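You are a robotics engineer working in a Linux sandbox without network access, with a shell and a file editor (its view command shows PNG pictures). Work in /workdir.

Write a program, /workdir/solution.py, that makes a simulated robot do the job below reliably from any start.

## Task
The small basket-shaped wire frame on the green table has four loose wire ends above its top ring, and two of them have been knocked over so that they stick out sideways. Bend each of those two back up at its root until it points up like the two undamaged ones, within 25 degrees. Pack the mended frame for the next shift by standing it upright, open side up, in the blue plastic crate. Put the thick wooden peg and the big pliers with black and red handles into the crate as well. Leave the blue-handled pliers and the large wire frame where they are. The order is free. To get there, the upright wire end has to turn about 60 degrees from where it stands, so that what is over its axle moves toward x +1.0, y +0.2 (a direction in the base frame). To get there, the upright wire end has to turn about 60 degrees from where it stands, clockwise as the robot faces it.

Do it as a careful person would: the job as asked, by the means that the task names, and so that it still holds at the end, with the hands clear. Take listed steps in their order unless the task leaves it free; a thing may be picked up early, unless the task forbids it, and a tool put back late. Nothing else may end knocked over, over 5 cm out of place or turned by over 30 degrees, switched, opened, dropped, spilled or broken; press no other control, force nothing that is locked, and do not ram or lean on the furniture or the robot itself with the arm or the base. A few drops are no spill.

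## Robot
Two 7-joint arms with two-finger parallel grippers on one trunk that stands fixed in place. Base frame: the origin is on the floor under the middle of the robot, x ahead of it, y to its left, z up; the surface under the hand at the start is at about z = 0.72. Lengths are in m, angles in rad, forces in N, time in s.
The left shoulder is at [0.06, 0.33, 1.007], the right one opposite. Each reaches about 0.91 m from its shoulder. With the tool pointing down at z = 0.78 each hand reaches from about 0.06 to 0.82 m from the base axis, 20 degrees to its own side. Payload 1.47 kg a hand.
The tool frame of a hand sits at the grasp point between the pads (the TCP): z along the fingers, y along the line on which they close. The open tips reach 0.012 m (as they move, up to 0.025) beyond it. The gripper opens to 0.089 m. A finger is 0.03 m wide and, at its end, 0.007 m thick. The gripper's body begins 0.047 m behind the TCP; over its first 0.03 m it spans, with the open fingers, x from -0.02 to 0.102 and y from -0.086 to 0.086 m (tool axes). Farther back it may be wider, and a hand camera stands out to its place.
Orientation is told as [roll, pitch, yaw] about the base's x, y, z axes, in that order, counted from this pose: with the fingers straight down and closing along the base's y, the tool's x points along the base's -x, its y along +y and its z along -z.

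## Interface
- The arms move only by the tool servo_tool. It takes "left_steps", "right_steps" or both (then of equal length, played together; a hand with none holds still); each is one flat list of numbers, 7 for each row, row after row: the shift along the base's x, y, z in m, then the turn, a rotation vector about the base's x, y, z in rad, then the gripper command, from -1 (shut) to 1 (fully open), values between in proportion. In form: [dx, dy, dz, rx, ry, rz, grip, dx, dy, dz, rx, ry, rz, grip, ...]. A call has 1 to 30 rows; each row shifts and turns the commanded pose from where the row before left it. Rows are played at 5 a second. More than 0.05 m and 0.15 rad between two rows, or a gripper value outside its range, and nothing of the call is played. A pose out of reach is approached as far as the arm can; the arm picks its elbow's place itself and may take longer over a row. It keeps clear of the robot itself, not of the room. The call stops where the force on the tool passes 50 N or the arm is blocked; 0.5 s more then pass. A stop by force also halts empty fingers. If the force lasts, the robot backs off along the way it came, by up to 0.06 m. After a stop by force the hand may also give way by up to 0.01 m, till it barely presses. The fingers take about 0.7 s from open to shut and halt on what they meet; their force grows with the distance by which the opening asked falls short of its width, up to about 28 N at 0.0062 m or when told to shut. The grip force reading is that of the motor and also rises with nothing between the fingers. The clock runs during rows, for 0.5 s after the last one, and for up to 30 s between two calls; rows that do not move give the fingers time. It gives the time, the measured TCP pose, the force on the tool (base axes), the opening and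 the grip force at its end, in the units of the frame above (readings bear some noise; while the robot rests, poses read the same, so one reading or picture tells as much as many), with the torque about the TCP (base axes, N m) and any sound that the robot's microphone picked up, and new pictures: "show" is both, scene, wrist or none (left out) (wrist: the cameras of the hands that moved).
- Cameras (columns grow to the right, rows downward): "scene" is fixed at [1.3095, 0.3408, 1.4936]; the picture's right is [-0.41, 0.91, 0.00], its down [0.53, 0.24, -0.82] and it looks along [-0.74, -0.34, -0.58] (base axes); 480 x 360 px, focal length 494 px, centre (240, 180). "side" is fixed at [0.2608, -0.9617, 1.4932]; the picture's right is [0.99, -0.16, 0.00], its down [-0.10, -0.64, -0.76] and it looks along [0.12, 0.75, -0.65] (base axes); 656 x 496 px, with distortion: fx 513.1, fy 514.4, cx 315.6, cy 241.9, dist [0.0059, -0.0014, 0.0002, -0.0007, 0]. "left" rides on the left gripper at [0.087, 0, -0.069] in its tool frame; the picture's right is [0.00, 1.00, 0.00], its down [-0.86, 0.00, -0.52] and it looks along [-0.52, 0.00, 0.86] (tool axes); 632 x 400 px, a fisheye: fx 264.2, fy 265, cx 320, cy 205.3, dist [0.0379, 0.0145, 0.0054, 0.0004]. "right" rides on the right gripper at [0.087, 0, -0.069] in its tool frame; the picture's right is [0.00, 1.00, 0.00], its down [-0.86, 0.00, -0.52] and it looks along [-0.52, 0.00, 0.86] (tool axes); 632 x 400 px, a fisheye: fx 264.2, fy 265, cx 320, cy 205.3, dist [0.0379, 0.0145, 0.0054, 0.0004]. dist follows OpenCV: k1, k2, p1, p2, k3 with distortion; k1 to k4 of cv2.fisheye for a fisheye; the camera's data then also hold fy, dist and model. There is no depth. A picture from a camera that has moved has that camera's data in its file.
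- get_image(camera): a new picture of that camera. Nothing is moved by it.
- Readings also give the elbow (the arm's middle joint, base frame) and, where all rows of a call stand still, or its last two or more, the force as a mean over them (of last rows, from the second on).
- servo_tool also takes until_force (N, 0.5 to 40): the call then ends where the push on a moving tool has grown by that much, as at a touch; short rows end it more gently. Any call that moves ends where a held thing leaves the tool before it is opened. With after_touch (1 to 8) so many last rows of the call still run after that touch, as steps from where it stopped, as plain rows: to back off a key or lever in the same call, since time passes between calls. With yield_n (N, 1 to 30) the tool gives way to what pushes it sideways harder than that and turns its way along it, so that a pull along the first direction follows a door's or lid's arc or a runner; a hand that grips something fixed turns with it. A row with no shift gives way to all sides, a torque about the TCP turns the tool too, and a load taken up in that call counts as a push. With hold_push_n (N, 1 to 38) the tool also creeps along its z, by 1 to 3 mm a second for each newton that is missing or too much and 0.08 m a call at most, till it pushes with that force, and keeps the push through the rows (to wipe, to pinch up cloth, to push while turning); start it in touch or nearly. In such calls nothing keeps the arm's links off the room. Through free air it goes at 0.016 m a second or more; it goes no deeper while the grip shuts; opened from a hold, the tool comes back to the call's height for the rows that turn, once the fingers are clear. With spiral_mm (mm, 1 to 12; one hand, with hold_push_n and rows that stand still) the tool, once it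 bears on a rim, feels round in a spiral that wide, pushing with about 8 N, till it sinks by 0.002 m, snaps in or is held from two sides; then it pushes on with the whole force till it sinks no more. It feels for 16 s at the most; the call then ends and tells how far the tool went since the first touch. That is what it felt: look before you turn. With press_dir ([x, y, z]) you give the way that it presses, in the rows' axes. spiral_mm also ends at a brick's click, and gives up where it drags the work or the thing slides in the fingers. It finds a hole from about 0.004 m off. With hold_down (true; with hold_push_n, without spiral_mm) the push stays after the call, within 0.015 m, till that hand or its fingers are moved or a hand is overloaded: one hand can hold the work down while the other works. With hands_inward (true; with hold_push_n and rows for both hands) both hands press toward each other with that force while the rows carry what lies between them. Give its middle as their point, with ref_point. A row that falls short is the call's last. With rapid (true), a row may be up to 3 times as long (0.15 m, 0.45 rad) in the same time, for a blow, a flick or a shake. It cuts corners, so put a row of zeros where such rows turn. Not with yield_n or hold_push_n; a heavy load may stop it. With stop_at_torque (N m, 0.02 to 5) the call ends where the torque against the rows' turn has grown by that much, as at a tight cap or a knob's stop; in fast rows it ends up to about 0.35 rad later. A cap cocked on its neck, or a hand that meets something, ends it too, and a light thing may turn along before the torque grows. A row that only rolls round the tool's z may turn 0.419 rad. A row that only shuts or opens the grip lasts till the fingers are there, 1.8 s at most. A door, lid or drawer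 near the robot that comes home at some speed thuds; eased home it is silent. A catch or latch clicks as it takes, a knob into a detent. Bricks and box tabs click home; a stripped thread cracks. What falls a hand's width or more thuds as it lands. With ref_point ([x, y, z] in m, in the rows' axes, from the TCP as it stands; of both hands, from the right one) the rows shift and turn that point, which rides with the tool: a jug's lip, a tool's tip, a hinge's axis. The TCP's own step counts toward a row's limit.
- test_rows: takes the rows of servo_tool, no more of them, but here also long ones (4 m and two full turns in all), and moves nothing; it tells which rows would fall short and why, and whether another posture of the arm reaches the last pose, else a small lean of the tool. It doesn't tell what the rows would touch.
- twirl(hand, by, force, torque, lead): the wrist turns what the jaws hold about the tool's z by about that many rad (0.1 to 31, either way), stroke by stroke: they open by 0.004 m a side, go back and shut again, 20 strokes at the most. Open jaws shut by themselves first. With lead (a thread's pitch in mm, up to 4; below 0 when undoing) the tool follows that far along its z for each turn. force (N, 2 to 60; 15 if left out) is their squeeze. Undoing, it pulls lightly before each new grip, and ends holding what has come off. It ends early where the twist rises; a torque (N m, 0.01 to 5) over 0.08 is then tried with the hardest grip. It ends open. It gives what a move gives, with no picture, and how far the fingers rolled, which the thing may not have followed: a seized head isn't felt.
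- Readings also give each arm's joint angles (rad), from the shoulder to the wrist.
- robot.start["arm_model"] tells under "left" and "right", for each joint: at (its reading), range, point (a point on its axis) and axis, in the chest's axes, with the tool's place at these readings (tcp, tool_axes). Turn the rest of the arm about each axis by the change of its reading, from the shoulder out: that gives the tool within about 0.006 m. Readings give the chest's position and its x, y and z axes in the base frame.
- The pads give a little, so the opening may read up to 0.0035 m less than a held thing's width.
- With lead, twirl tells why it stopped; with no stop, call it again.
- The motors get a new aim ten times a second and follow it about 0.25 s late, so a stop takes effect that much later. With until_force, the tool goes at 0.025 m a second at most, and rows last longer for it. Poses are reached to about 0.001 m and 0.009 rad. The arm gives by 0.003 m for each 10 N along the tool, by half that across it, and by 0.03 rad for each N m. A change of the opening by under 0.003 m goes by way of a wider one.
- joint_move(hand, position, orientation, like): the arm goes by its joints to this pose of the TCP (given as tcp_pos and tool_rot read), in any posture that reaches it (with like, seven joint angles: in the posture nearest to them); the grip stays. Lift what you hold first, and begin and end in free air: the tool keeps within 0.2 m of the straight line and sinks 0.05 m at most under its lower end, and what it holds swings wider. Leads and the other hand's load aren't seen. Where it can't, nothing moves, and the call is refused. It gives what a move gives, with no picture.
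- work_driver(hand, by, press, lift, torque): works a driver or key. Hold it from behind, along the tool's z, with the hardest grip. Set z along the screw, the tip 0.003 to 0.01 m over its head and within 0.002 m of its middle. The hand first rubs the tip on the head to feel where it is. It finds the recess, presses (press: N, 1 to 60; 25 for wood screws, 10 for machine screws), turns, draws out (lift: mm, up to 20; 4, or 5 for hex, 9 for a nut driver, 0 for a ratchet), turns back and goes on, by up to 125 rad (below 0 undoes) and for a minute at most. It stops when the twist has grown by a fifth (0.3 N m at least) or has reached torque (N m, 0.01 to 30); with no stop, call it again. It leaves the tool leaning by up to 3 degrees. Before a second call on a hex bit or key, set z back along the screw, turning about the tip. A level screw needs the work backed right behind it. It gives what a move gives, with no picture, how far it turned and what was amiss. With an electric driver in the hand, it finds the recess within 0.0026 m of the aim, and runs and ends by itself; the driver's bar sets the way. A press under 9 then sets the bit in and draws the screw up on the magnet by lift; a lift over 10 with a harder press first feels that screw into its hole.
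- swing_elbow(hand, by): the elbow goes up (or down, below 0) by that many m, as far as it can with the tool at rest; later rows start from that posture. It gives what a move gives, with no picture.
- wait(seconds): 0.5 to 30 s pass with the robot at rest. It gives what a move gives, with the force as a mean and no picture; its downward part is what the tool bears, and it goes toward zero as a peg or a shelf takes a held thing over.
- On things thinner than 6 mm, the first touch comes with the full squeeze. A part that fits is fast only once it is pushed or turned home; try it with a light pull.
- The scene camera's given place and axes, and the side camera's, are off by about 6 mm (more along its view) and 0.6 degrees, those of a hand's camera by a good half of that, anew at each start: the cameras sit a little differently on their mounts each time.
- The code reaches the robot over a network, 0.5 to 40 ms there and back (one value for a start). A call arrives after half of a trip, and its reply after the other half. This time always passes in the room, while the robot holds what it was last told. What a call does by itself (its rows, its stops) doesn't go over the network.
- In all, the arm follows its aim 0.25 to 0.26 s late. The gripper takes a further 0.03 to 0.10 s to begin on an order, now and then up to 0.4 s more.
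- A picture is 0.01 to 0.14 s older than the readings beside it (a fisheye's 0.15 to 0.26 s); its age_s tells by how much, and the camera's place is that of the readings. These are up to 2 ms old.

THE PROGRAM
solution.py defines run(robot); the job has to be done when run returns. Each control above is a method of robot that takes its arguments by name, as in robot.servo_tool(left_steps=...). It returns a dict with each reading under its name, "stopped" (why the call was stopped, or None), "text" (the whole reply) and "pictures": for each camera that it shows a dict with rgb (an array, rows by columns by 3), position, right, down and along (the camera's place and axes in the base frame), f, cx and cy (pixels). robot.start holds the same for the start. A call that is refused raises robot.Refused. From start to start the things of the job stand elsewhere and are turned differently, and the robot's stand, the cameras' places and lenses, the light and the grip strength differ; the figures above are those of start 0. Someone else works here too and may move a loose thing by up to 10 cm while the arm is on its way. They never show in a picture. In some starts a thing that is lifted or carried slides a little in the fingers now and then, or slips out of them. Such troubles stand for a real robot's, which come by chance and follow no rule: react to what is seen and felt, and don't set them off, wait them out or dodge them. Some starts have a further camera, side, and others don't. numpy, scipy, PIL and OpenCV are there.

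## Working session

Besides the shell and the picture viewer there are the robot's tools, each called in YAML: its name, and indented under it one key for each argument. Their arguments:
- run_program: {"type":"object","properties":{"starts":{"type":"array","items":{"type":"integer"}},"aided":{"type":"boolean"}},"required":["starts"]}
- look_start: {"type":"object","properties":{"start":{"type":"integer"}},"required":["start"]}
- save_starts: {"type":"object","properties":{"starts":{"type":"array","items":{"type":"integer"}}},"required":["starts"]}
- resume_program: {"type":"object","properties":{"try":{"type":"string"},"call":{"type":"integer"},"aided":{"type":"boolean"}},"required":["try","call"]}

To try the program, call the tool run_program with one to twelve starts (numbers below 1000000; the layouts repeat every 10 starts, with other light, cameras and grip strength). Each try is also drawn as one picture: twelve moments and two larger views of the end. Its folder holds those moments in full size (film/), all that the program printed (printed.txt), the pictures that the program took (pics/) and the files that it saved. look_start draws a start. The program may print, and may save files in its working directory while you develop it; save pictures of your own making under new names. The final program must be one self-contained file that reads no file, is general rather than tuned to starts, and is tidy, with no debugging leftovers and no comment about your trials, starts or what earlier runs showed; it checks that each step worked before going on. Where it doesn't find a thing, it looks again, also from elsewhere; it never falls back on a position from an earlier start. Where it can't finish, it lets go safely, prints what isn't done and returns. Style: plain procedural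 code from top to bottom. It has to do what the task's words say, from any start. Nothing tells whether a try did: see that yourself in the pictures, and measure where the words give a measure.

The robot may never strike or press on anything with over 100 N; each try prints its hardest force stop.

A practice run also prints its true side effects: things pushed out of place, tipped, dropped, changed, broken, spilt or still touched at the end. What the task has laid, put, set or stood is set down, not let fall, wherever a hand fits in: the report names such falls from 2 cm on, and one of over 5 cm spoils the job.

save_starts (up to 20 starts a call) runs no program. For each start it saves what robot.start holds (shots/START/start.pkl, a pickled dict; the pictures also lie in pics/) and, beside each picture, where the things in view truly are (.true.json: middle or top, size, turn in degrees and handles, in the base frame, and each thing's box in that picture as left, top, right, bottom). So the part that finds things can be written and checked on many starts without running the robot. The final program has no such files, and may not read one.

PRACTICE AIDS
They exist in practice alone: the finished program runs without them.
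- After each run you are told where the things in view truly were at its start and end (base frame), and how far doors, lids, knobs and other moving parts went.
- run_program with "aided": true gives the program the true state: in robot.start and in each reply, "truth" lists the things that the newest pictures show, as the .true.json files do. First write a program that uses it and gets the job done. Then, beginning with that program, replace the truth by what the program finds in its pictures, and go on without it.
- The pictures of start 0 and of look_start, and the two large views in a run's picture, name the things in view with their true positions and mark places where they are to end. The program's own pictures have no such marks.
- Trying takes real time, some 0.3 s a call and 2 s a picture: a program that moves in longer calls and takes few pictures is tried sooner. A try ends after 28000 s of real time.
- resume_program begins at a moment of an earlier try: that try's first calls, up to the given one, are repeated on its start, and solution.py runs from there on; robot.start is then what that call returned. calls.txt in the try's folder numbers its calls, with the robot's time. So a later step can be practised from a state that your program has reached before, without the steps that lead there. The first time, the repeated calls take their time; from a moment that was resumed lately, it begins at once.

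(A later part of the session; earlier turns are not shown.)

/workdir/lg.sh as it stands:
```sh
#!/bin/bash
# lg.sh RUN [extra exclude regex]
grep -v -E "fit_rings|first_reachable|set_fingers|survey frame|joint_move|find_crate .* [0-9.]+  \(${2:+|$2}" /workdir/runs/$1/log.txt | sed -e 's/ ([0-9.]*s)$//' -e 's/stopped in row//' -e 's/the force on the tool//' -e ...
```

View /workdir/runs/026_start11/film.png

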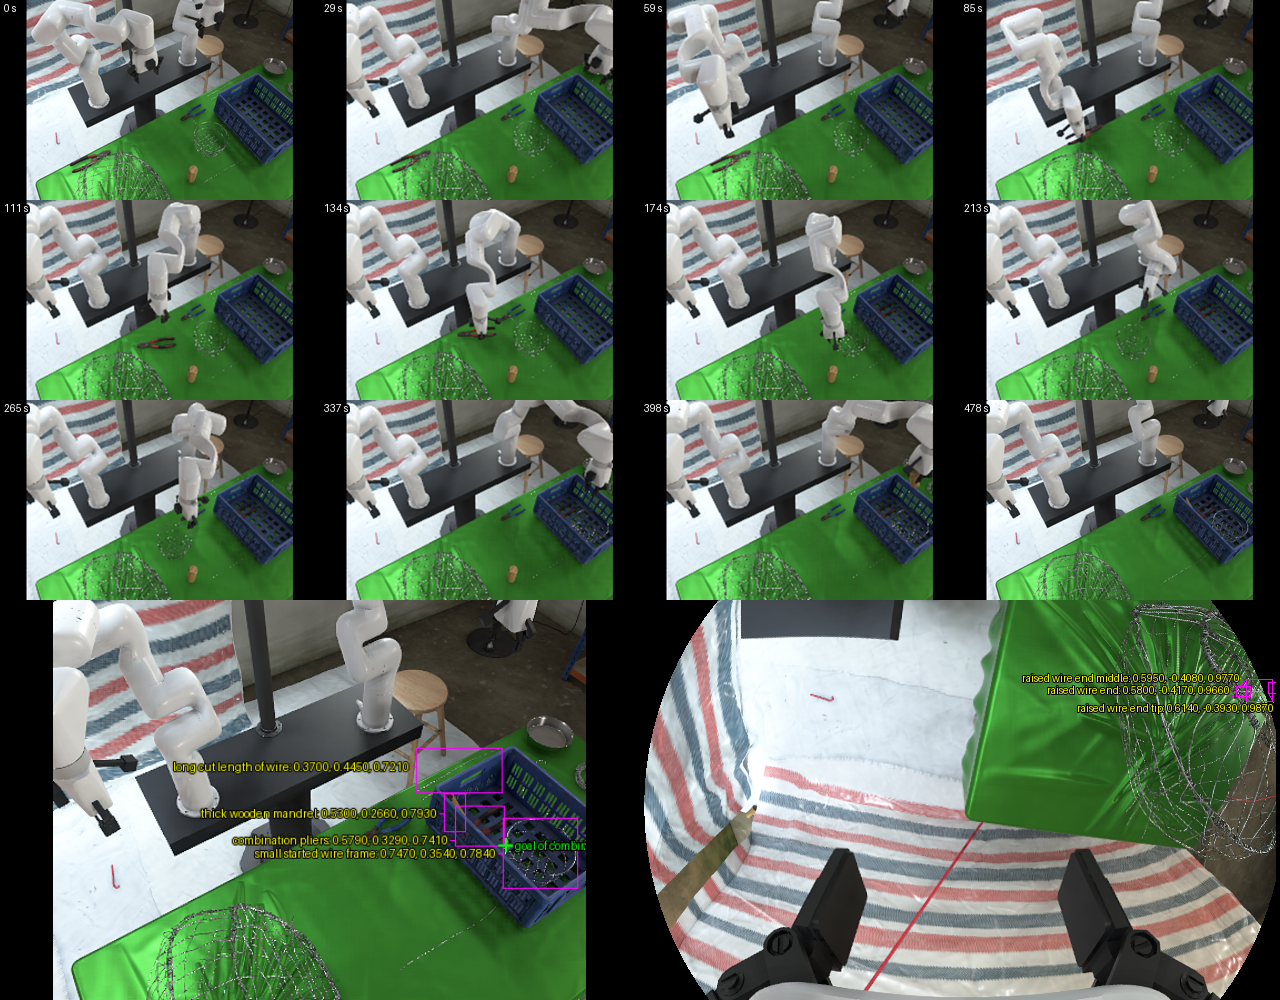

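```bash
cd /workdir && cat p5_dev.py && W=170 ./lg.sh 026_start11 | tail -90
```

```text
# ---- development only
import pickle, time
LOG = []
CAP = 1100
TRUE = {}
NAMES = {"frame": "small started wire frame", "peg": "thick wooden mandrel", "pliers": "combination pliers", "crate": "plastic crate", "big frame": "large wire frame"}
def log(*a):
    LOG.append(f"[{NOW.get('time', 0):.0f}] " + " ".join(str(np.round(x, 3)) if isinstance(x, (float, np.ndarray)) else str(x) for x in a))
class Spy:
    def __init__(self, robot): self.r = robot; self.n = 0; self.pics = []; self.joints = []
    def __getattr__(self, k):
        f = getattr(self.r, k)
        if k in ("start", "Refused"): return f
        def call(**kw):
            if NOW.get("time", 0) - self.r.start["time"] > CAP: raise SystemExit("time cap")
            r = f(**kw); self.n += 1
            for t in r.get("truth", []): TRUE[t["name"]] = dict(t, n=self.n)
            if r.get("stopped"): log("  call", self.n, r["stopped"][:85], r.get([y for y in kw if "steps" in y][0][:-6] + "_tcp_pos"), {x: r.get(x) for x in r if "force" in x and x[0] == [y for y in kw if "steps" in y][0][0]})
            if k == "servo_tool" and any("sound" in x for x in r): log("  sound", [r[x] for x in r if "sound" in x])
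            if k == "test_rows" and any("short" in x for x in r): log("  test", r["text"][:200].replace("\n", " "))
            if "left_elbow" in r: self.joints.append((self.n, k, {x: r[x] for x in r if any(y in x for y in ("elbow", "joint angles", "tcp_pos", "tool_rot", "width", "ft_force", "moment"))}))
            if k == "joint_move": log("  joint_move", r[kw["hand"] + "_joint angles"], "from", NOW[kw["hand"] + "_joint angles"], NOW[kw["hand"] + "_elbow"])
            if k == "get_image":
                h = kw["camera"]; p = dict(r["pictures"][h]); p["truth"] = r.get("truth"); p["n"] = self.n; p["hand"] = h
                p["rgb"] = cv2.imencode(".png", p["rgb"])[1]
                if h in SIDE:
                    q = pose_now(h); p["pose"] = (q[:3], axes_of(q), NOW[h + "_grip_width"])
                p["seen"] = pickle.loads(pickle.dumps(SEEN)); p["held"] = pickle.loads(pickle.dumps(HELD)); self.pics.append(p)
            return r
        return call
def show(name):
    t = SEEN.get(name)
    if not t: return f"{name}: none"
    s = f"{name} {np.round(t['at'], 3)} yaw {np.degrees(t.get('yaw', 0)):.0f} sc {t['score']:.2f}"
    if name == "frame": s += f" leans {np.round(np.degrees(t['leans'])).astype(int)} sure {t['sure']:.2f}"
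    if name == "pliers": s += f" spread {np.degrees(t['spread']):.0f}"
    if name == "peg": s += " standing" if t["standing"] else " lying"
    T = TRUE.get(NAMES[name])
    if T: s += f" | true {T['centre']} yaw {T.get('yaw')} tilt {T.get('tilt')}"
    return s
def traced(fname, after):
    f = globals()[fname]
    def g(*a, **k):
        t = time.process_time()
        try: r = f(*a, **k)
        except Failed as e:
            log(fname, "FAILED", e); raise
        try: log(f"#{SPY[0].n}", fname, after(r, *a, **k), f"({time.process_time() - t:.1f}s)")
        except Exception as e: log(fname, "log error", repr(e))
        return r
    globals()[fname] = g
SPY = []
def hs(h): return f"{h} w {NOW[h+'_grip_width']} gf {NOW[h+'_grip_force']} F {NOW[h+'_ft_force']} M {NOW[h+'_moment']}"
traced("survey", lambda r, robot: "; ".join(show(n) for n in NAMES))
traced("locate", lambda r, robot, name, *a: show(name))
traced("locate_crate", lambda r, robot: show("crate"))
traced("first_reachable", lambda r, robot, plans, **k: r and f"{r['hand']} {np.round(r['poses'][-1], 2)} {np.round(np.degrees(r['label'])) if len(r['poses']) > 3 else ''} room {r['room']:.3f} spare {r['spare']:.3f} merit {r['merit']:.3f} of {len(plans)}")
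traced("plan_grasp", lambda r, robot, name: f"{r['hand']} {r['label']} {np.round(r['poses'][-1], 2)} room {r['room']:.3f}")
traced("bending_spots", lambda r, i: f"{len(r)} {r[:1]}")
traced("pick", lambda r, robot, name: name + " " + (hs(*HELD) if HELD else "nothing held"))
traced("put", lambda r, robot, hand, *a: hs(hand))
traced("confirm", lambda r, robot, h, name: f"{name} {np.round(r[:2], 3)} sc {LAST[0]:.2f}")
LAST = [0]
def keep(f):
    def g(*a):
        r = f(*a); LAST[0] = r["score"]; return r
    return g
for k_ in FINDERS: FINDERS[k_] = keep(FINDERS[k_])
traced("pliers_shown", lambda r, *a: f"{r:.2f}")
traced("carry", lambda r, robot, h, g: hs(h))
traced("bend", lambda r, robot, i: str(i))
traced("fit_rings", lambda r, pic, feet: f"{np.round(r['foot'], 3)} {r['score']:.2f}")
traced("find_crate", lambda r, pic, *a: f"{np.round(r.get('at', 0), 3)} {r['score']:.2f} {'check' if a else ''}")
traced("set_fingers", lambda r, robot, h, *o: f"{o[-1]:.3f} " + hs(h))
_run = run
def run(robot):
    spy = Spy(robot); SPY[:] = [spy]; LOG.clear()
    try: _run(spy)
    except SystemExit as e: log(e); print(e)
    finally:
        open("log.txt", "w").write("\n".join(LOG) + "\n")
        pickle.dump(spy.pics, open("pics.pkl", "wb")); pickle.dump(spy.joints, open("joints.pkl", "wb"))
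[30] #17 locate_crate crate [0.68 0.358] yaw 0 sc 0.99
[40] #25 locate frame [0.639 0.051] yaw 14 sc 0.97 leans [ 4 65 64 4] sure 0.34
[51] #31 locate peg [ 0.734 -0.132 ] yaw 0 sc 0.89 standing
[63] #38 locate pliers [ 0.382 -0.522 ] yaw 85 sc 0.89 spread 1
[63] #39 plan_grasp right both handles [ 0.38 -0.54 0.74 -4.8 0. 0. ] room 0.022
[68] #42 confirm pliers [0.006 0. ] sc 0.89
[76] #47 pliers_shown 0.98
[80] #49 pick pliers right w 0.0617 gf 19.8 F [0.2, 0.1, -2.2] M [-0.03, -0.03, -0.01]
[93] #53 carry right w 0.0617 gf 19.9 F [-0.1, -0.9, -3.2] M [0.03, -0.02, -0.01]
[93] call 54 23 (right hand): touch [0.4983, -0.1611, 0.7414] {F: [0.1, -0.2, -3.8] g: 19.7}
[102] #58 put right w 0.0888 gf 0.0 F [0.0, 0.1, -1.2] M [-0.01, 0.0, 0.0]
[112] #65 locate pliers [ 0.486 -0.188 ] yaw 246 sc 0.89 spread 0
[112] #66 plan_grasp left both handles [ 0.49 -0.17 0.74 4.29 0. 0. ] room 0.056
[120] #69 confirm pliers [0.005 0.001] sc 0.93
[128] #74 pliers_shown 1.00
[132] #76 pick pliers left w 0.0614 gf 19.7 F [-0.2, 0.1, -3.3] M [0.02, -0.02, -0.01]
[138] call 80 30 (left hand): the held thing left the tool; the commanded pose is no [0.6077, 0.3304, 0.9874] {F: [-0.8, 0.0, -1.1] g: 16.5}
[145] carry FAILED the pliers slipped out of the fingers
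[145] put FAILED the pliers slipped out of the fingers
[150] #86 locate pliers [0.593 0.335 0.733] yaw 271 sc 0.90 spread 0
[161] #94 locate frame [0.64 0.049] yaw 14 sc 0.97 leans [ 4 64 64 4] sure 0.42
[161] #94 bending_spots 12 [(array([0.61, 0. , 0.72]), (1.0471975511965974), (0.008653965328445224))]
[161] #95 plan_grasp left ring [ 0.6 -0.02 0.81 2.6 0.12 -0.07] room 0.012
[166] #98 confirm frame [ 0.001 -0.003] sc 0.97
[174] #103 confirm frame [ 0. -0.001] sc 0.91
[177] #105 pick frame left w 0.0041 gf 17.8 F [0.2, 0.3, -0.4] M [-0.07, 0.04, 0.05]
[181] #107 carry left w 0.0041 gf 17.8 F [0.2, 0.0, -0.9] M [0.04, 0.05, -0.02]
[181] call 108 25 (left hand): touch [0.4682, -0.1177, 0.8059] {F: [0.1, -0.8, 0.5] g: 17.6}
[191] #112 put left w 0.0887 gf 0.1 F [0.3, -0.5, 0.6] M [-0.01, -0.04, -0.02]
[205] #121 locate frame [ 0.552 -0.117 ] yaw 40 sc 0.92 leans [64 66 4 5] sure 0.24
[211] #126 confirm frame [0.002 0.001] sc 0.89
[218] #130 confirm frame [0.001 0. ] sc 0.84
[226] #135 bend 1
[238] #144 locate frame [ 0.55 -0.115 ] yaw 39 sc 0.94 leans [64 2 4 5] sure 0.32
[247] #149 confirm frame [ 0.004 -0.002] sc 0.74
[253] #153 confirm frame [ 0.002 -0.001] sc 0.72
[262] #158 bend 0
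[276] #167 locate frame [ 0.553 -0.113 ] yaw 39 sc 0.96 leans [2 2 4 5] sure 0.36
[288] #176 locate frame [ 0.553 -0.113 ] yaw 39 sc 0.91 leans [2 2 4 4] sure 0.25
[288] #177 plan_grasp left ring [ 0.56 -0.03 0.81 3.04 -0.14 0.01] room 0.010
[293] #181 confirm frame [ 0.003 -0.004] sc 0.98
[301] #186 confirm frame [ 0.002 -0.002] sc 0.90
[306] #188 pick frame left w 0.0053 gf 17.8 F [-0.1, 1.3, -0.3] M [0.08, 0.02, 0.01]
[319] #192 carry left w 0.0023 gf 16.7 F [-0.2, 0.3, -1.1] M [-0.01, 0.11, -0.01]
[320] #194 find_crate [0.68 0.358] 0.98 check
[327] call 196 26 (left hand): touch [0.6645, 0.3547, 0.8152] {F: [0.6, 0.1, 0.1] g: 16.8}
[339] #200 put left w 0.0888 gf 0.1 F [0.3, 0.0, 0.0] M [-0.03, -0.02, 0.01]
[348] #208 locate frame [0.75 0.354 0.733] yaw 45 sc 0.90 leans [4 3 2 5] sure 0.23
[358] #214 locate peg [ 0.735 -0.131 ] yaw 0 sc 0.91 standing
[366] #218 plan_grasp left aslant [ 0.73 -0.13 0.81 2.62 -0.26 -0.45] room 0.062
[371] #221 confirm peg [ 0.003 -0.01 ] sc 0.99
[383] #226 pick peg left w 0.0395 gf 19.0 F [-0.7, -0.5, -0.5] M [0.03, 0.0, -0.03]
[395] #230 carry left w 0.0395 gf 19.2 F [-0.5, 0.5, -1.1] M [0.02, -0.03, 0.0]
[396] #232 find_crate [0.68 0.358] 0.79 check
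[410] #241 locate_crate crate [0.678 0.355] yaw 0 sc 0.99
[429] call 245 16 (left hand): touch [0.5613, 0.2962, 0.8405] {F: [-1.0, 0.5, 0.7] g: 19.4}
[437] #249 put left w 0.0888 gf 0.0 F [0.2, -0.9, -0.1] M [-0.01, 0.0, 0.02]
[450] #263 locate peg [0.516 0.275 0.733] yaw 6 sc 0.85 lying
[453] #267 locate pliers [0.591 0.325 0.733] yaw 271 sc 0.87 spread 0
[456] #271 locate peg [0.521 0.267 0.733] yaw 17 sc 0.80 lying
[474] #284 locate frame [0.748 0.352 0.733] yaw 45 sc 0.96 leans [2 2 1 5] sure 0.17
```

```bash
cd /workdir && cat jl.py sp.py; python3 jl.py 026_start11 left 188 250; sed -n 188,250p runs/026_start11/calls.txt | cut -c1-110 | head -70
```

```text
import pickle,sys
J=pickle.load(open(f'/workdir/runs/{sys.argv[1]}/joints.pkl','rb')); h=sys.argv[2]
for n,k,r in J:
    if int(sys.argv[3])<=n<=int(sys.argv[4]): print(n,k[:5],r[h+'_tcp_pos'],r[h+'_tool_rot'],r[h+'_grip_width'],r[h+'_ft_force'],r[h+'_moment'])
import sys
exec(open('/workdir/dev.py').read())
P=runpics(sys.argv[1])
if len(sys.argv)==2: print([(n,p['hand'][0]) for n,p in P.items()])
else:
    ns=[min(P,key=lambda k:abs(k-int(a))) for a in sys.argv[3:]]
    sheet([P[n]['rgb'] for n in ns],3,float(sys.argv[2]),ns)
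188 servo [0.5651, -0.0344, 0.847] [0.139, 0.003, 3.033] 0.0053 [-0.1, 1.3, -0.3] [0.08, 0.02, 0.01]
190 servo [0.5539, 0.0602, 0.847] [0.141, 0.0, -1.564] 0.0053 [0.2, 0.6, -1.6] [0.01, 0.06, -0.02]
191 servo [0.5551, 0.0603, 1.0242] [0.136, 0.002, -1.564] 0.0023 [-0.1, 0.0, -1.1] [0.02, 0.07, -0.01]
192 servo [0.6655, 0.3565, 1.0245] [0.14, 0.001, -1.567] 0.0023 [-0.2, 0.3, -1.1] [-0.01, 0.11, -0.01]
193 wait [0.6653, 0.3562, 1.0244] [0.14, 0.001, -1.567] 0.0023 [-0.5, 0.1, -1.2] [-0.01, 0.08, -0.01]
195 servo [0.6646, 0.3544, 0.8582] [0.14, 0.001, -1.567] 0.0023 [0.0, -0.3, -0.9] [0.01, 0.08, -0.04]
196 servo [0.6645, 0.3547, 0.8152] [0.141, 0.001, -1.567] 0.0023 [0.6, 0.1, 0.1] [-0.02, 0.06, -0.02]
197 servo [0.6645, 0.3547, 0.8151] [0.141, 0.001, -1.567] 0.035 [-0.8, 0.4, 0.7] [0.01, 0.01, 0.03]
198 servo [0.6639, 0.355, 0.8549] [0.136, 0.007, -1.567] 0.035 [0.5, 0.6, -0.4] [0.01, -0.02, -0.01]
199 servo [0.6656, 0.3546, 1.0247] [0.139, 0.0, -1.576] 0.035 [0.7, 0.3, -0.6] [0.02, 0.03, 0.01]
200 servo [0.6652, 0.3534, 1.0248] [0.139, 0.0, -1.576] 0.0888 [0.3, 0.0, 0.0] [-0.03, -0.02, 0.01]
202 servo [0.6886, 0.4071, 0.9806] [0.004, 0.0, -1.56] 0.0888 [0.2, 0.7, -0.1] [-0.02, -0.02, 0.01]
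203 wait [0.6885, 0.4067, 0.9805] [0.005, 0.0, -1.56] 0.0888 [0.1, -0.4, 0.4] [-0.03, 0.0, 0.04]
206 servo [0.695, 0.3074, 0.98] [-0.005, 0.005, 1.569] 0.0888 [-0.3, 0.1, 0.4] [0.02, -0.02, 0.02]
207 wait [0.695, 0.3072, 0.9802] [-0.005, 0.005, 1.571] 0.0888 [1.9, -0.3, -0.9] [0.01, 0.01, 0.0]
209 servo [0.3013, 0.5604, 1.1199] [0.005, -0.003, 1.396] 0.0888 [0.2, -0.1, 0.0] [-0.03, -0.01, 0.0]
211 servo [0.3011, 0.5606, 1.1199] [0.005, -0.003, 1.396] 0.0888 [0.7, -0.2, 0.4] [0.0, -0.01, 0.01]
212 servo [0.3012, 0.5605, 1.1199] [0.005, -0.003, 1.396] 0.0888 [0.2, 0.1, -0.4] [-0.04, -0.01, 0.0]
213 wait [0.3012, 0.5605, 1.1199] [0.005, -0.003, 1.396] 0.0888 [-0.4, -0.6, 1.2] [0.0, 0.0, 0.0]
215 servo [0.3012, 0.5604, 1.1199] [0.005, -0.003, 1.396] 0.0888 [-0.4, 1.0, 0.5] [0.03, 0.0, -0.01]
216 servo [0.3011, 0.5605, 1.1199] [0.005, -0.003, 1.396] 0.0888 [-0.2, -0.3, 0.0] [-0.01, -0.02, 0.03]
217 servo [0.3012, 0.5605, 1.1199] [0.005, -0.003, 1.396] 0.0888 [0.1, 0.0, 0.4] [-0.01, 0.02, 0.02]
219 servo [0.6896, -0.1063, 0.89] [-0.003, 0.52, 2.616] 0.0888 [0.2, -0.2, 0.0] [0.01, 0.0, 0.02]
220 wait [0.6888, -0.1057, 0.8901] [-0.003, 0.522, 2.616] 0.0888 [0.2, 0.2, -0.2] [0.0, -0.04, 0.0]
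222 servo [0.6889, -0.1057, 0.8889] [-0.003, 0.522, 2.616] 0.0658 [0.0, -0.2, 0.0] [0.01, -0.01, 0.04]
223 servo [0.7192, -0.1317, 0.8382] [-0.003, 0.52, 2.616] 0.0658 [0.5, -0.4, 0.0] [-0.01, 0.05, 0.0]
224 servo [0.7303, -0.1369, 0.8133] [0.005, 0.52, 2.619] 0.0658 [0.0, 0.2, -0.4] [0.01, -0.02, 0.03]
225 servo [0.73, -0.1359, 0.8132] [0.005, 0.52, 2.621] 0.0395 [0.2, 0.0, 0.5] [0.02, 0.02, -0.03]
226 servo [0.7126, -0.1264, 0.8518] [-0.005, 0.513, 2.616] 0.0395 [-0.7, -0.5, -0.5] [0.03, 0.0, -0.03]
228 servo [0.5969, 0.0851, 0.8523] [0.012, 0.525, 1.581] 0.0395 [-0.2, -0.1, -1.6] [0.0, -0.01, -0.02]
229 servo [0.5965, 0.0842, 1.0586] [0.007, 0.517, 1.58] 0.0395 [0.3, -0.6, -1.3] [0.04, 0.01, 0.04]
230 servo [0.5621, 0.2975, 1.0581] [0.003, 0.52, 1.57] 0.0395 [-0.5, 0.5, -1.1] [0.02, -0.03, 0.0]
231 wait [0.5622, 0.297, 1.058] [0.004, 0.519, 1.571] 0.0395 [-0.2, -0.3, -0.8] [0.01, -0.03, -0.02]
234 servo [0.6486, 0.3569, 1.1005] [-0.005, 0.005, 1.567] 0.0395 [-0.2, 0.5, -0.6] [0.0, 0.0, 0.0]
235 wait [0.6486, 0.3568, 1.1002] [-0.007, 0.007, 1.568] 0.0395 [0.9, -0.7, -2.8] [-0.02, -0.04, 0.01]
238 servo [0.6457, 0.3508, 1.0999] [0.007, -0.002, -2.508] 0.0395 [0.5, -0.1, -0.7] [0.03, -0.01, -0.03]
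239 servo [0.6439, 0.3481, 1.1] [0.004, -0.005, -1.56] 0.0395 [-0.3, 0.7, -1.0] [0.03, 0.04, -0.04]
240 wait [0.6439, 0.3483, 1.1] [0.004, -0.005, -1.56] 0.0395 [-0.2, -0.6, -1.0] [0.02, -0.01, 0.0]
242 servo [0.5884, 0.3124, 1.0717] [0.297, 0.21, 2.553] 0.0395 [0.9, 0.5, -1.4] [0.05, 0.02, 0.0]
243 servo [0.5636, 0.2964, 1.0602] [0.005, 0.524, 1.576] 0.0395 [0.4, 0.2, -0.8] [0.0, -0.01, 0.01]
244 servo [0.5612, 0.2965, 0.8667] [0.002, 0.517, 1.574] 0.0395 [0.8, 0.4, -1.2] [-0.03, -0.04, -0.02]
245 servo [0.5613, 0.2962, 0.8405] [0.0, 0.515, 1.575] 0.0395 [-1.0, 0.5, 0.7] [0.07, 0.02, 0.0]
246 servo [0.5624, 0.2955, 0.8403] [0.0, 0.516, 1.571] 0.0563 [3.6, 0.1, -2.4] [-0.05, -0.01, -0.06]
247 servo [0.5615, 0.2969, 0.8802] [0.002, 0.516, 1.571] 0.057 [-0.5, 0.1, -0.8] [-0.01, -0.01, 0.01]
248 servo [0.561, 0.296, 1.058] [0.002, 0.522, 1.574] 0.057 [-0.1, -0.6, -0.2] [0.01, 0.02, -0.01]
249 servo [0.5613, 0.2968, 1.0575] [0.002, 0.522, 1.574] 0.0888 [0.2, -0.9, -0.1] [-0.01, 0.0, 0.02]
250 servo [0.5605, 0.2969, 1.1384] [0.002, 0.0, 1.578] 0.0888 [-0.3, 1.0, -0.1] [-0.02, -0.01, -0.02]
188 305.8 s servo_tool
189 306.0 s test_rows
190 311.5 s servo_tool
191 314.4 s servo_tool
192 318.9 s servo_tool
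193 319.9 s wait
194 319.9 s get_image
195 327.1 s servo_tool
196 332.9 s servo_tool
197 334.0 s servo_tool
198 335.1 s servo_tool
199 337.2 s servo_tool
200 339.4 s servo_tool
201 339.5 s test_rows
202 340.6 s servo_tool
203 341.6 s wait
204 341.6 s get_image
205 341.8 s test_rows
206 347.5 s servo_tool
207 348.5 s wait
208 348.5 s get_image
209 352.2 s servo_tool
210 352.4 s test_rows
211 355.8 s servo_tool
212 357.3 s servo_tool
213 358.3 s wait
214 358.3 s get_image
215 359.8 s servo_tool
216 364.0 s servo_tool
217 365.5 s servo_tool
218 365.5 s test_rows
219 370.4 s servo_tool
220 371.4 s wait
221 371.4 s get_image
222 373.1 s servo_tool
223 376.2 s servo_tool
224 378.7 s servo_tool
225 381.1 s servo_tool
226 383.3 s servo_tool
227 384.1 s test_rows
228 388.3 s servo_tool
229 391.6 s servo_tool
230 394.9 s servo_tool
231 395.9 s wait
232 395.9 s get_image
233 396.0 s test_rows
234 398.3 s servo_tool
235 399.3 s wait
236 399.3 s get_image
237 399.7 s test_rows
238 406.2 s servo_tool
239 409.5 s servo_tool
240 410.5 s wait
241 410.5 s get_image
242 417.4 s servo_tool
243 420.7 s servo_tool
244 428.9 s servo_tool
245 432.5 s servo_tool
246 433.4 s servo_tool
247 434.6 s servo_tool
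248 435.9 s servo_tool
249 437.0 s servo_tool
250 438.5 s servo_tool
```

```bash
cd /workdir && cat p3_move.py
```

```text
# ---------------------------------------------------------------- room around the things

def pliers_rods(pliers):
    """Both handles and the head, as rods (one end, other end, radius)."""
    ends = [[-0.096, 0.024], [0.02, 0.017], [-0.096, -0.024], [0.02, -0.017], [0.02, 0], [0.095, 0]]
    ends = laid(opened(ends, pliers["spread"]), pliers["at"] + 0.009 * UP, pliers["yaw"])
    return [(a, b, 0.011) for a, b in ends.reshape(3, 2, 3)]


def end_rods(frame):
    azimuths = frame["yaw"] + circle(4)
    roots = frame["at"] + RING_R * heading(azimuths) + RING_H * UP
    return [(a, b, 0.002) for a, b in zip(roots, roots + END_LENGTH * end_direction(azimuths, frame["leans"]))]


def outline(name, thing):
    """Points all over the outside of a thing."""
    if name == "peg":
        rims = peg_points(thing["at"], None if thing["standing"] else thing["yaw"]).reshape(2, -1, 3)
        return np.linspace(*rims, 5).reshape(-1, 3)
    if name == "pliers":
        offsets = laid([[0.01, 0], [-0.01, 0], [0, 0.01], [0, -0.01]], -0.009 * UP, thing["yaw"])
        return np.vstack([np.linspace(a, b, 5) + offset for a, b, _ in pliers_rods(thing) for offset in offsets])
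    return np.vstack([thing["at"] + r * heading(circle(24)) + h * UP for r, h in RINGS]
                     + [np.linspace(a, b, 5) for a, b, _ in end_rods(thing)])


def crate_place(point):
    """A place along and across the crate, from its middle."""
    return ((point - SEEN["crate"]["at"]) @ turned(SEEN["crate"]["yaw"] * UP))[..., :2]


def in_crate(point):
    return "crate" in SEEN and bool(np.all(np.abs(crate_place(point)) < CRATE_HALF - CRATE_WALL / 2))


def gap(points, skip=()):
    """Distance of each point from the nearest thing seen, below zero inside it.

    skip names things to leave out, or parts of the small frame: its "basket", or a wire end by its number.
    """
    columns, rods = [], []
    for name, thing in SEEN.items():
        if name in skip:
            continue
        d = points - thing["at"]
        radius, height = np.hypot(d[..., 0], d[..., 1]), d[..., 2]
        if name == "crate":
            wall = np.abs(crate_place(points)) - CRATE_HALF + CRATE_WALL / 2
            wall = np.linalg.norm(np.maximum(wall, 0), axis=-1) - np.minimum(wall.max(-1), 0)
            columns.append((wall - CRATE_WALL / 2, height - CRATE_H))
        elif name == "big frame":
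            columns.append((radius - BIG_R, height - BIG_H))
        elif name == "frame":
            rods += [rod for i, rod in enumerate(end_rods(thing)) if i not in skip]
            if "basket" not in skip:
                columns.append((radius - RING_R - 0.002, height - RING_H - 0.002))
        elif name == "pliers":
            rods += pliers_rods(thing)
        elif thing["standing"]:
            columns.append((radius - PEG_R, height - PEG_H))
        else:
            rods.append((*laid([[-0.05, 0], [0.05, 0]], thing["at"] + PEG_R * UP, thing["yaw"]), PEG_R))
    least = np.ones(points.shape[:-1])
    for beside, above in columns:
        outside = np.hypot(np.maximum(beside, 0), np.maximum(above, 0))
        least = np.minimum(least, outside + np.minimum(np.maximum(beside, above), 0))
    for a, b, radius in rods:
        part = np.clip((points - a) @ (b - a) / ((b - a) @ (b - a)), 0, 1)
        least = np.minimum(least, np.linalg.norm(points - a - part[..., None] * (b - a), axis=-1) - radius)
    return least


def hand_points(opening, first=0):
    """Points on the outside of the hand's boxes, from the given box on, in the tool frame."""
    points = []
    for low, high in hand_boxes(opening)[first:]:
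        counts = np.minimum(np.ceil((high - low) / 0.015).astype(int) + 1, 7)
        grid = np.stack(np.meshgrid(*map(np.linspace, low, high, counts)), -1).reshape(-1, 3)
        points.append(grid[np.any((grid == low) | (grid == high), -1)])
    return np.vstack(points)


def load_points(hand):
    """Points of the thing that a hand holds, in its tool frame."""
    if hand not in HELD:
        return np.zeros((0, 3))
    name, thing, pose, _ = HELD[hand]
    return (outline(name, thing) - pose[:3]) @ axes_of(pose)


def clearance(poses, points, skip=()):
    """Least gap between the things seen and points of the tool frame, over some poses."""
    poses = np.atleast_2d(poses)
    return gap(poses[:, None, :3] + points @ np.swapaxes(axes_of(poses), 1, 2), skip).min()


# ---------------------------------------------------------------- poses
# A pose is [x, y, z, yaw, tilt about x, tilt about y]. The yaw is not wrapped: the wrist has end stops.

def make_pose(at, yaw, lean=0.0, toward=0.0):
    """The hand points down, but for its back, which leans toward an azimuth."""
    return np.array([*at, yaw, *(lean * heading(toward + np.pi / 2))[:2]])


def axes_of(pose):
    tilt = np.concatenate([pose[..., 4:], np.zeros_like(pose[..., :1])], -1)
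    return turned(tilt) @ turned(pose[..., 3:4] * UP) @ DOWN_POSE


def shifted(pose, by):
    return pose + np.array([*by, 0, 0, 0])


def backed(pose, by):
    """The pose drawn back along its fingers."""
    return shifted(pose, -by * axes_of(pose)[:, 2])


def poses_of(places, axes):
    """The poses that have these places and tool axes, in turn."""
    tilts = np.cross(UP, -axes[:, :, 2])
    sines = np.linalg.norm(tilts, axis=1, keepdims=True)
    tilts *= np.arctan2(sines, -axes[:, 2:, 2]) / (sines + 1e-12)
    x, y, _ = -(turned(-tilts) @ axes)[:, :, 0].T
    return np.column_stack([places, np.unwrap(np.arctan2(y, x)), tilts[:, :2]])


def pose_now(hand):
    axes = Rotation.from_euler("xyz", NOW[hand + "_tool_rot"]).as_matrix() @ DOWN_POSE
    pose = poses_of([NOW[hand + "_tcp_pos"]], axes[None])[0]
    arm = pose[:3] - 0.247 * axes[:, 2] - SHOULDER * (1, SIDE[hand], 1)
    rough = np.arctan2(arm[1], arm[0]) + SIDE[hand] * (NOW[hand + "_joint angles"][-1] + np.pi)
    pose[3] = rough + wrap(pose[3] - rough)
    return pose


def for_hand(hand, poses):
    """The poses with their yaw between this wrist's end stops, and the least reach that they leave to spare."""
    poses, side = np.array(poses), SIDE[hand]
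    along = axes_of(poses)[..., 2]
    arm = poses[:, :3] - 0.247 * along - SHOULDER * (1, side, 1)
    out = arm - np.sum(arm * along, 1, keepdims=True) * along
    stretch = np.linalg.norm(arm - 0.076 * out / np.linalg.norm(out, axis=1, keepdims=True), axis=1)
    twist = side * (poses[:, 3] - np.arctan2(arm[:, 1], arm[:, 0]))
    whole_turns = twist[-1] - twist[-1] % (2 * np.pi)
    poses[:, 3] -= side * whole_turns
    twist_left = np.pi - 0.12 - np.abs(twist - whole_turns - np.pi)
    return poses, np.min([0.649 - stretch, stretch - 0.15, arm[:, 0] - 0.14, 0.12 * twist_left])


def poses_along(start, goals, step=0.045, turn=0.125):
    """Poses from the start through the goals in straight lines, at most so far apart."""
    poses = [start]
    for goal in goals:
        change = goal - poses[-1]
        count = int(np.ceil(max(np.linalg.norm(change[:3]) / step, np.linalg.norm(change[3:]) / turn)))
        poses += list(np.linspace(poses[-1], goal, count + 1)[1:])
    return np.array(poses)


def rows_along(hand, poses):
    """The rows that take a hand from each of the poses to the next."""
    axes = axes_of(poses)
    turns = Rotation.from_matrix(axes[1:] @ np.swapaxes(axes[:-1], 1, 2)).as_rotvec()
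    grip = np.full(len(turns), 2 * ASKED[hand] / OPEN - 1)
    return np.column_stack([np.diff(poses[:, :3], axis=0), turns, grip]).tolist()


def ranked(hand, options, points, skip=(), wanted=0.025):
    """The options (poses, cost, label) that a hand can reach, best first, with their clearance."""
    plans, yaw = [], pose_now(hand)[3]
    for poses, cost, label in options:
        poses, spare = for_hand(hand, poses)
        if spare > 0.004:
            room = clearance(poses, points, skip)
            merit = min(room, wanted) + 0.3 * min(spare, 0.035) - cost - 0.0004 * abs(poses[0, 3] - yaw)
            plans.append({"hand": hand, "poses": poses, "room": room, "spare": spare, "merit": merit, "label": label})
    return sorted(plans, key=lambda plan: -plan["merit"])


def first_reachable(robot, plans, needed=True):
    """The first of the plans that the robot's own check passes."""
    for plan in plans[:15]:
        hand = plan["hand"]
        rows = rows_along(hand, poses_along(pose_now(hand), plan["poses"], 0.3, 0.8))
        if not any("fall short" in key for key in robot.test_rows(**{hand + "_steps": sum(rows, [])})):
            return plan
    if needed:
        raise Failed("no way for a hand to get there")
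    return None


# ---------------------------------------------------------------- moving

def play(robot, hand, rows, **options):
    """Play rows, and tell why they were stopped, if they were."""
    NOW.update(robot.servo_tool(**{hand + "_steps": sum(rows, [])}, **options))
    if hand in HELD and ("left the tool" in str(NOW["stopped"]) or NOW[hand + "_grip_width"] < 0.3 * HELD[hand][3]):
        name, thing, *_ = HELD.pop(hand)
        x, y, _ = NOW[hand + "_tcp_pos"]
        SEEN[name] = dict(thing, at=np.array([x, y, TABLE]))
        raise Failed(f"the {name} slipped out of the fingers")
    return NOW["stopped"]


def glide(robot, hand, goals, step=0.045, turn=0.125, **options):
    """Move through poses in straight lines, gently when loaded; tell why the move was stopped, if it was."""
    if hand in HELD:
        step, turn = min(step, 0.018), min(turn, 0.08)
    poses = poses_along(pose_now(hand), goals, step, turn)
    for i in range(0, len(poses) - 1, 28):
        part = poses[i:i + 29]
        if hand in HELD:
            part = np.pad(part, ((2, 2), (0, 0)), "edge")
            part = (part[:-2] + part[1:-1] + part[2:]) / 3
        stopped = play(robot, hand, rows_along(hand, part), **options)
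        if stopped:
            return stopped
    return None


def move(robot, hand, goal, step=0.045, exact=True, **options):
    """Move in a straight line, and make sure of getting there."""
    for _ in range(3):
        stopped = glide(robot, hand, [goal], step, **options)
        if stopped:
            raise Failed(f"the {hand} hand was stopped: {stopped}")
        miss = np.abs(pose_now(hand) - goal)
        if not exact or (miss[:3].max() < 0.004 and miss[3:].max() < 0.04):
            return
    raise Failed(f"the {hand} hand fell short")


def way_to(hand, goal):
    """The corners of the lowest way to a pose that clears everything: straight, or up, across and down."""
    start = pose_now(hand)
    points = np.vstack([hand_points(ASKED[hand]), load_points(hand)])
    wanted = min(0.035, clearance([start, goal], points) - 0.004)

    def free(a, b):
        return clearance(poses_along(a, [b], 0.02), points) > wanted

    if free(start, goal):
        return [goal]
    for z in np.arange(max(start[2], goal[2]), 1.2, 0.02):
        corners = [shifted(pose, (z - pose[2]) * UP) for pose in (start, goal)]
        if free(*corners):
            break
    return [*corners, goal]


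def follow(robot, hand, way, exact=True):
    for corner in way[:-1]:
        if np.abs(corner - pose_now(hand)).max() > 0.005:
            move(robot, hand, corner, exact=False)
    move(robot, hand, way[-1], exact=exact)


def travel(robot, hand, goal, exact=True):
    follow(robot, hand, way_to(hand, goal), exact)


def set_fingers(robot, hand, *openings):
    """Take the fingers through some openings; give the one that they come to."""
    ASKED[hand] = openings[-1]
    play(robot, hand, [[0.0] * 6 + [2 * opening / OPEN - 1] for opening in openings])
    return NOW[hand + "_grip_width"]


def park(robot, hand):
    side = SIDE[hand]
    goal = make_pose((0.3, side * 0.56, 1.12), side * 1.4)
    if apart(pose_now(hand), goal) > 0.03:
        travel(robot, hand, goal, exact=False)


def unwind(robot, hand):
    """Bring an empty arm whose shoulder joints have wound up, or whose elbow hangs low, back to a plain posture."""
    joints, pose = NOW[hand + "_joint angles"], pose_now(hand)
    if hand in HELD or (max(abs(joints[0]), abs(joints[2])) < 1.9 and NOW[hand + "_elbow"][2] > 1.12):
        return
    shoulder = SHOULDER * (1, SIDE[hand], 1)
    azimuth = np.arctan2(pose[1] - shoulder[1], pose[0] - shoulder[0])
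    at = shoulder + min(apart(pose, shoulder), 0.55) * heading(azimuth) + 0.13 * UP
    twist = np.clip(SIDE[hand] * (pose[3] - azimuth), 0.5, 5.7)
    travel(robot, hand, make_pose(at, azimuth + SIDE[hand] * twist), exact=False)
    like = [-SIDE[hand] * azimuth, 0.0, 0.0, 1.7, 0.0, 1.6, twist - np.pi]
    NOW.update(robot.joint_move(hand=hand, position=NOW[hand + "_tcp_pos"], orientation=NOW[hand + "_tool_rot"],
                                like=[float(angle) for angle in like]))
```

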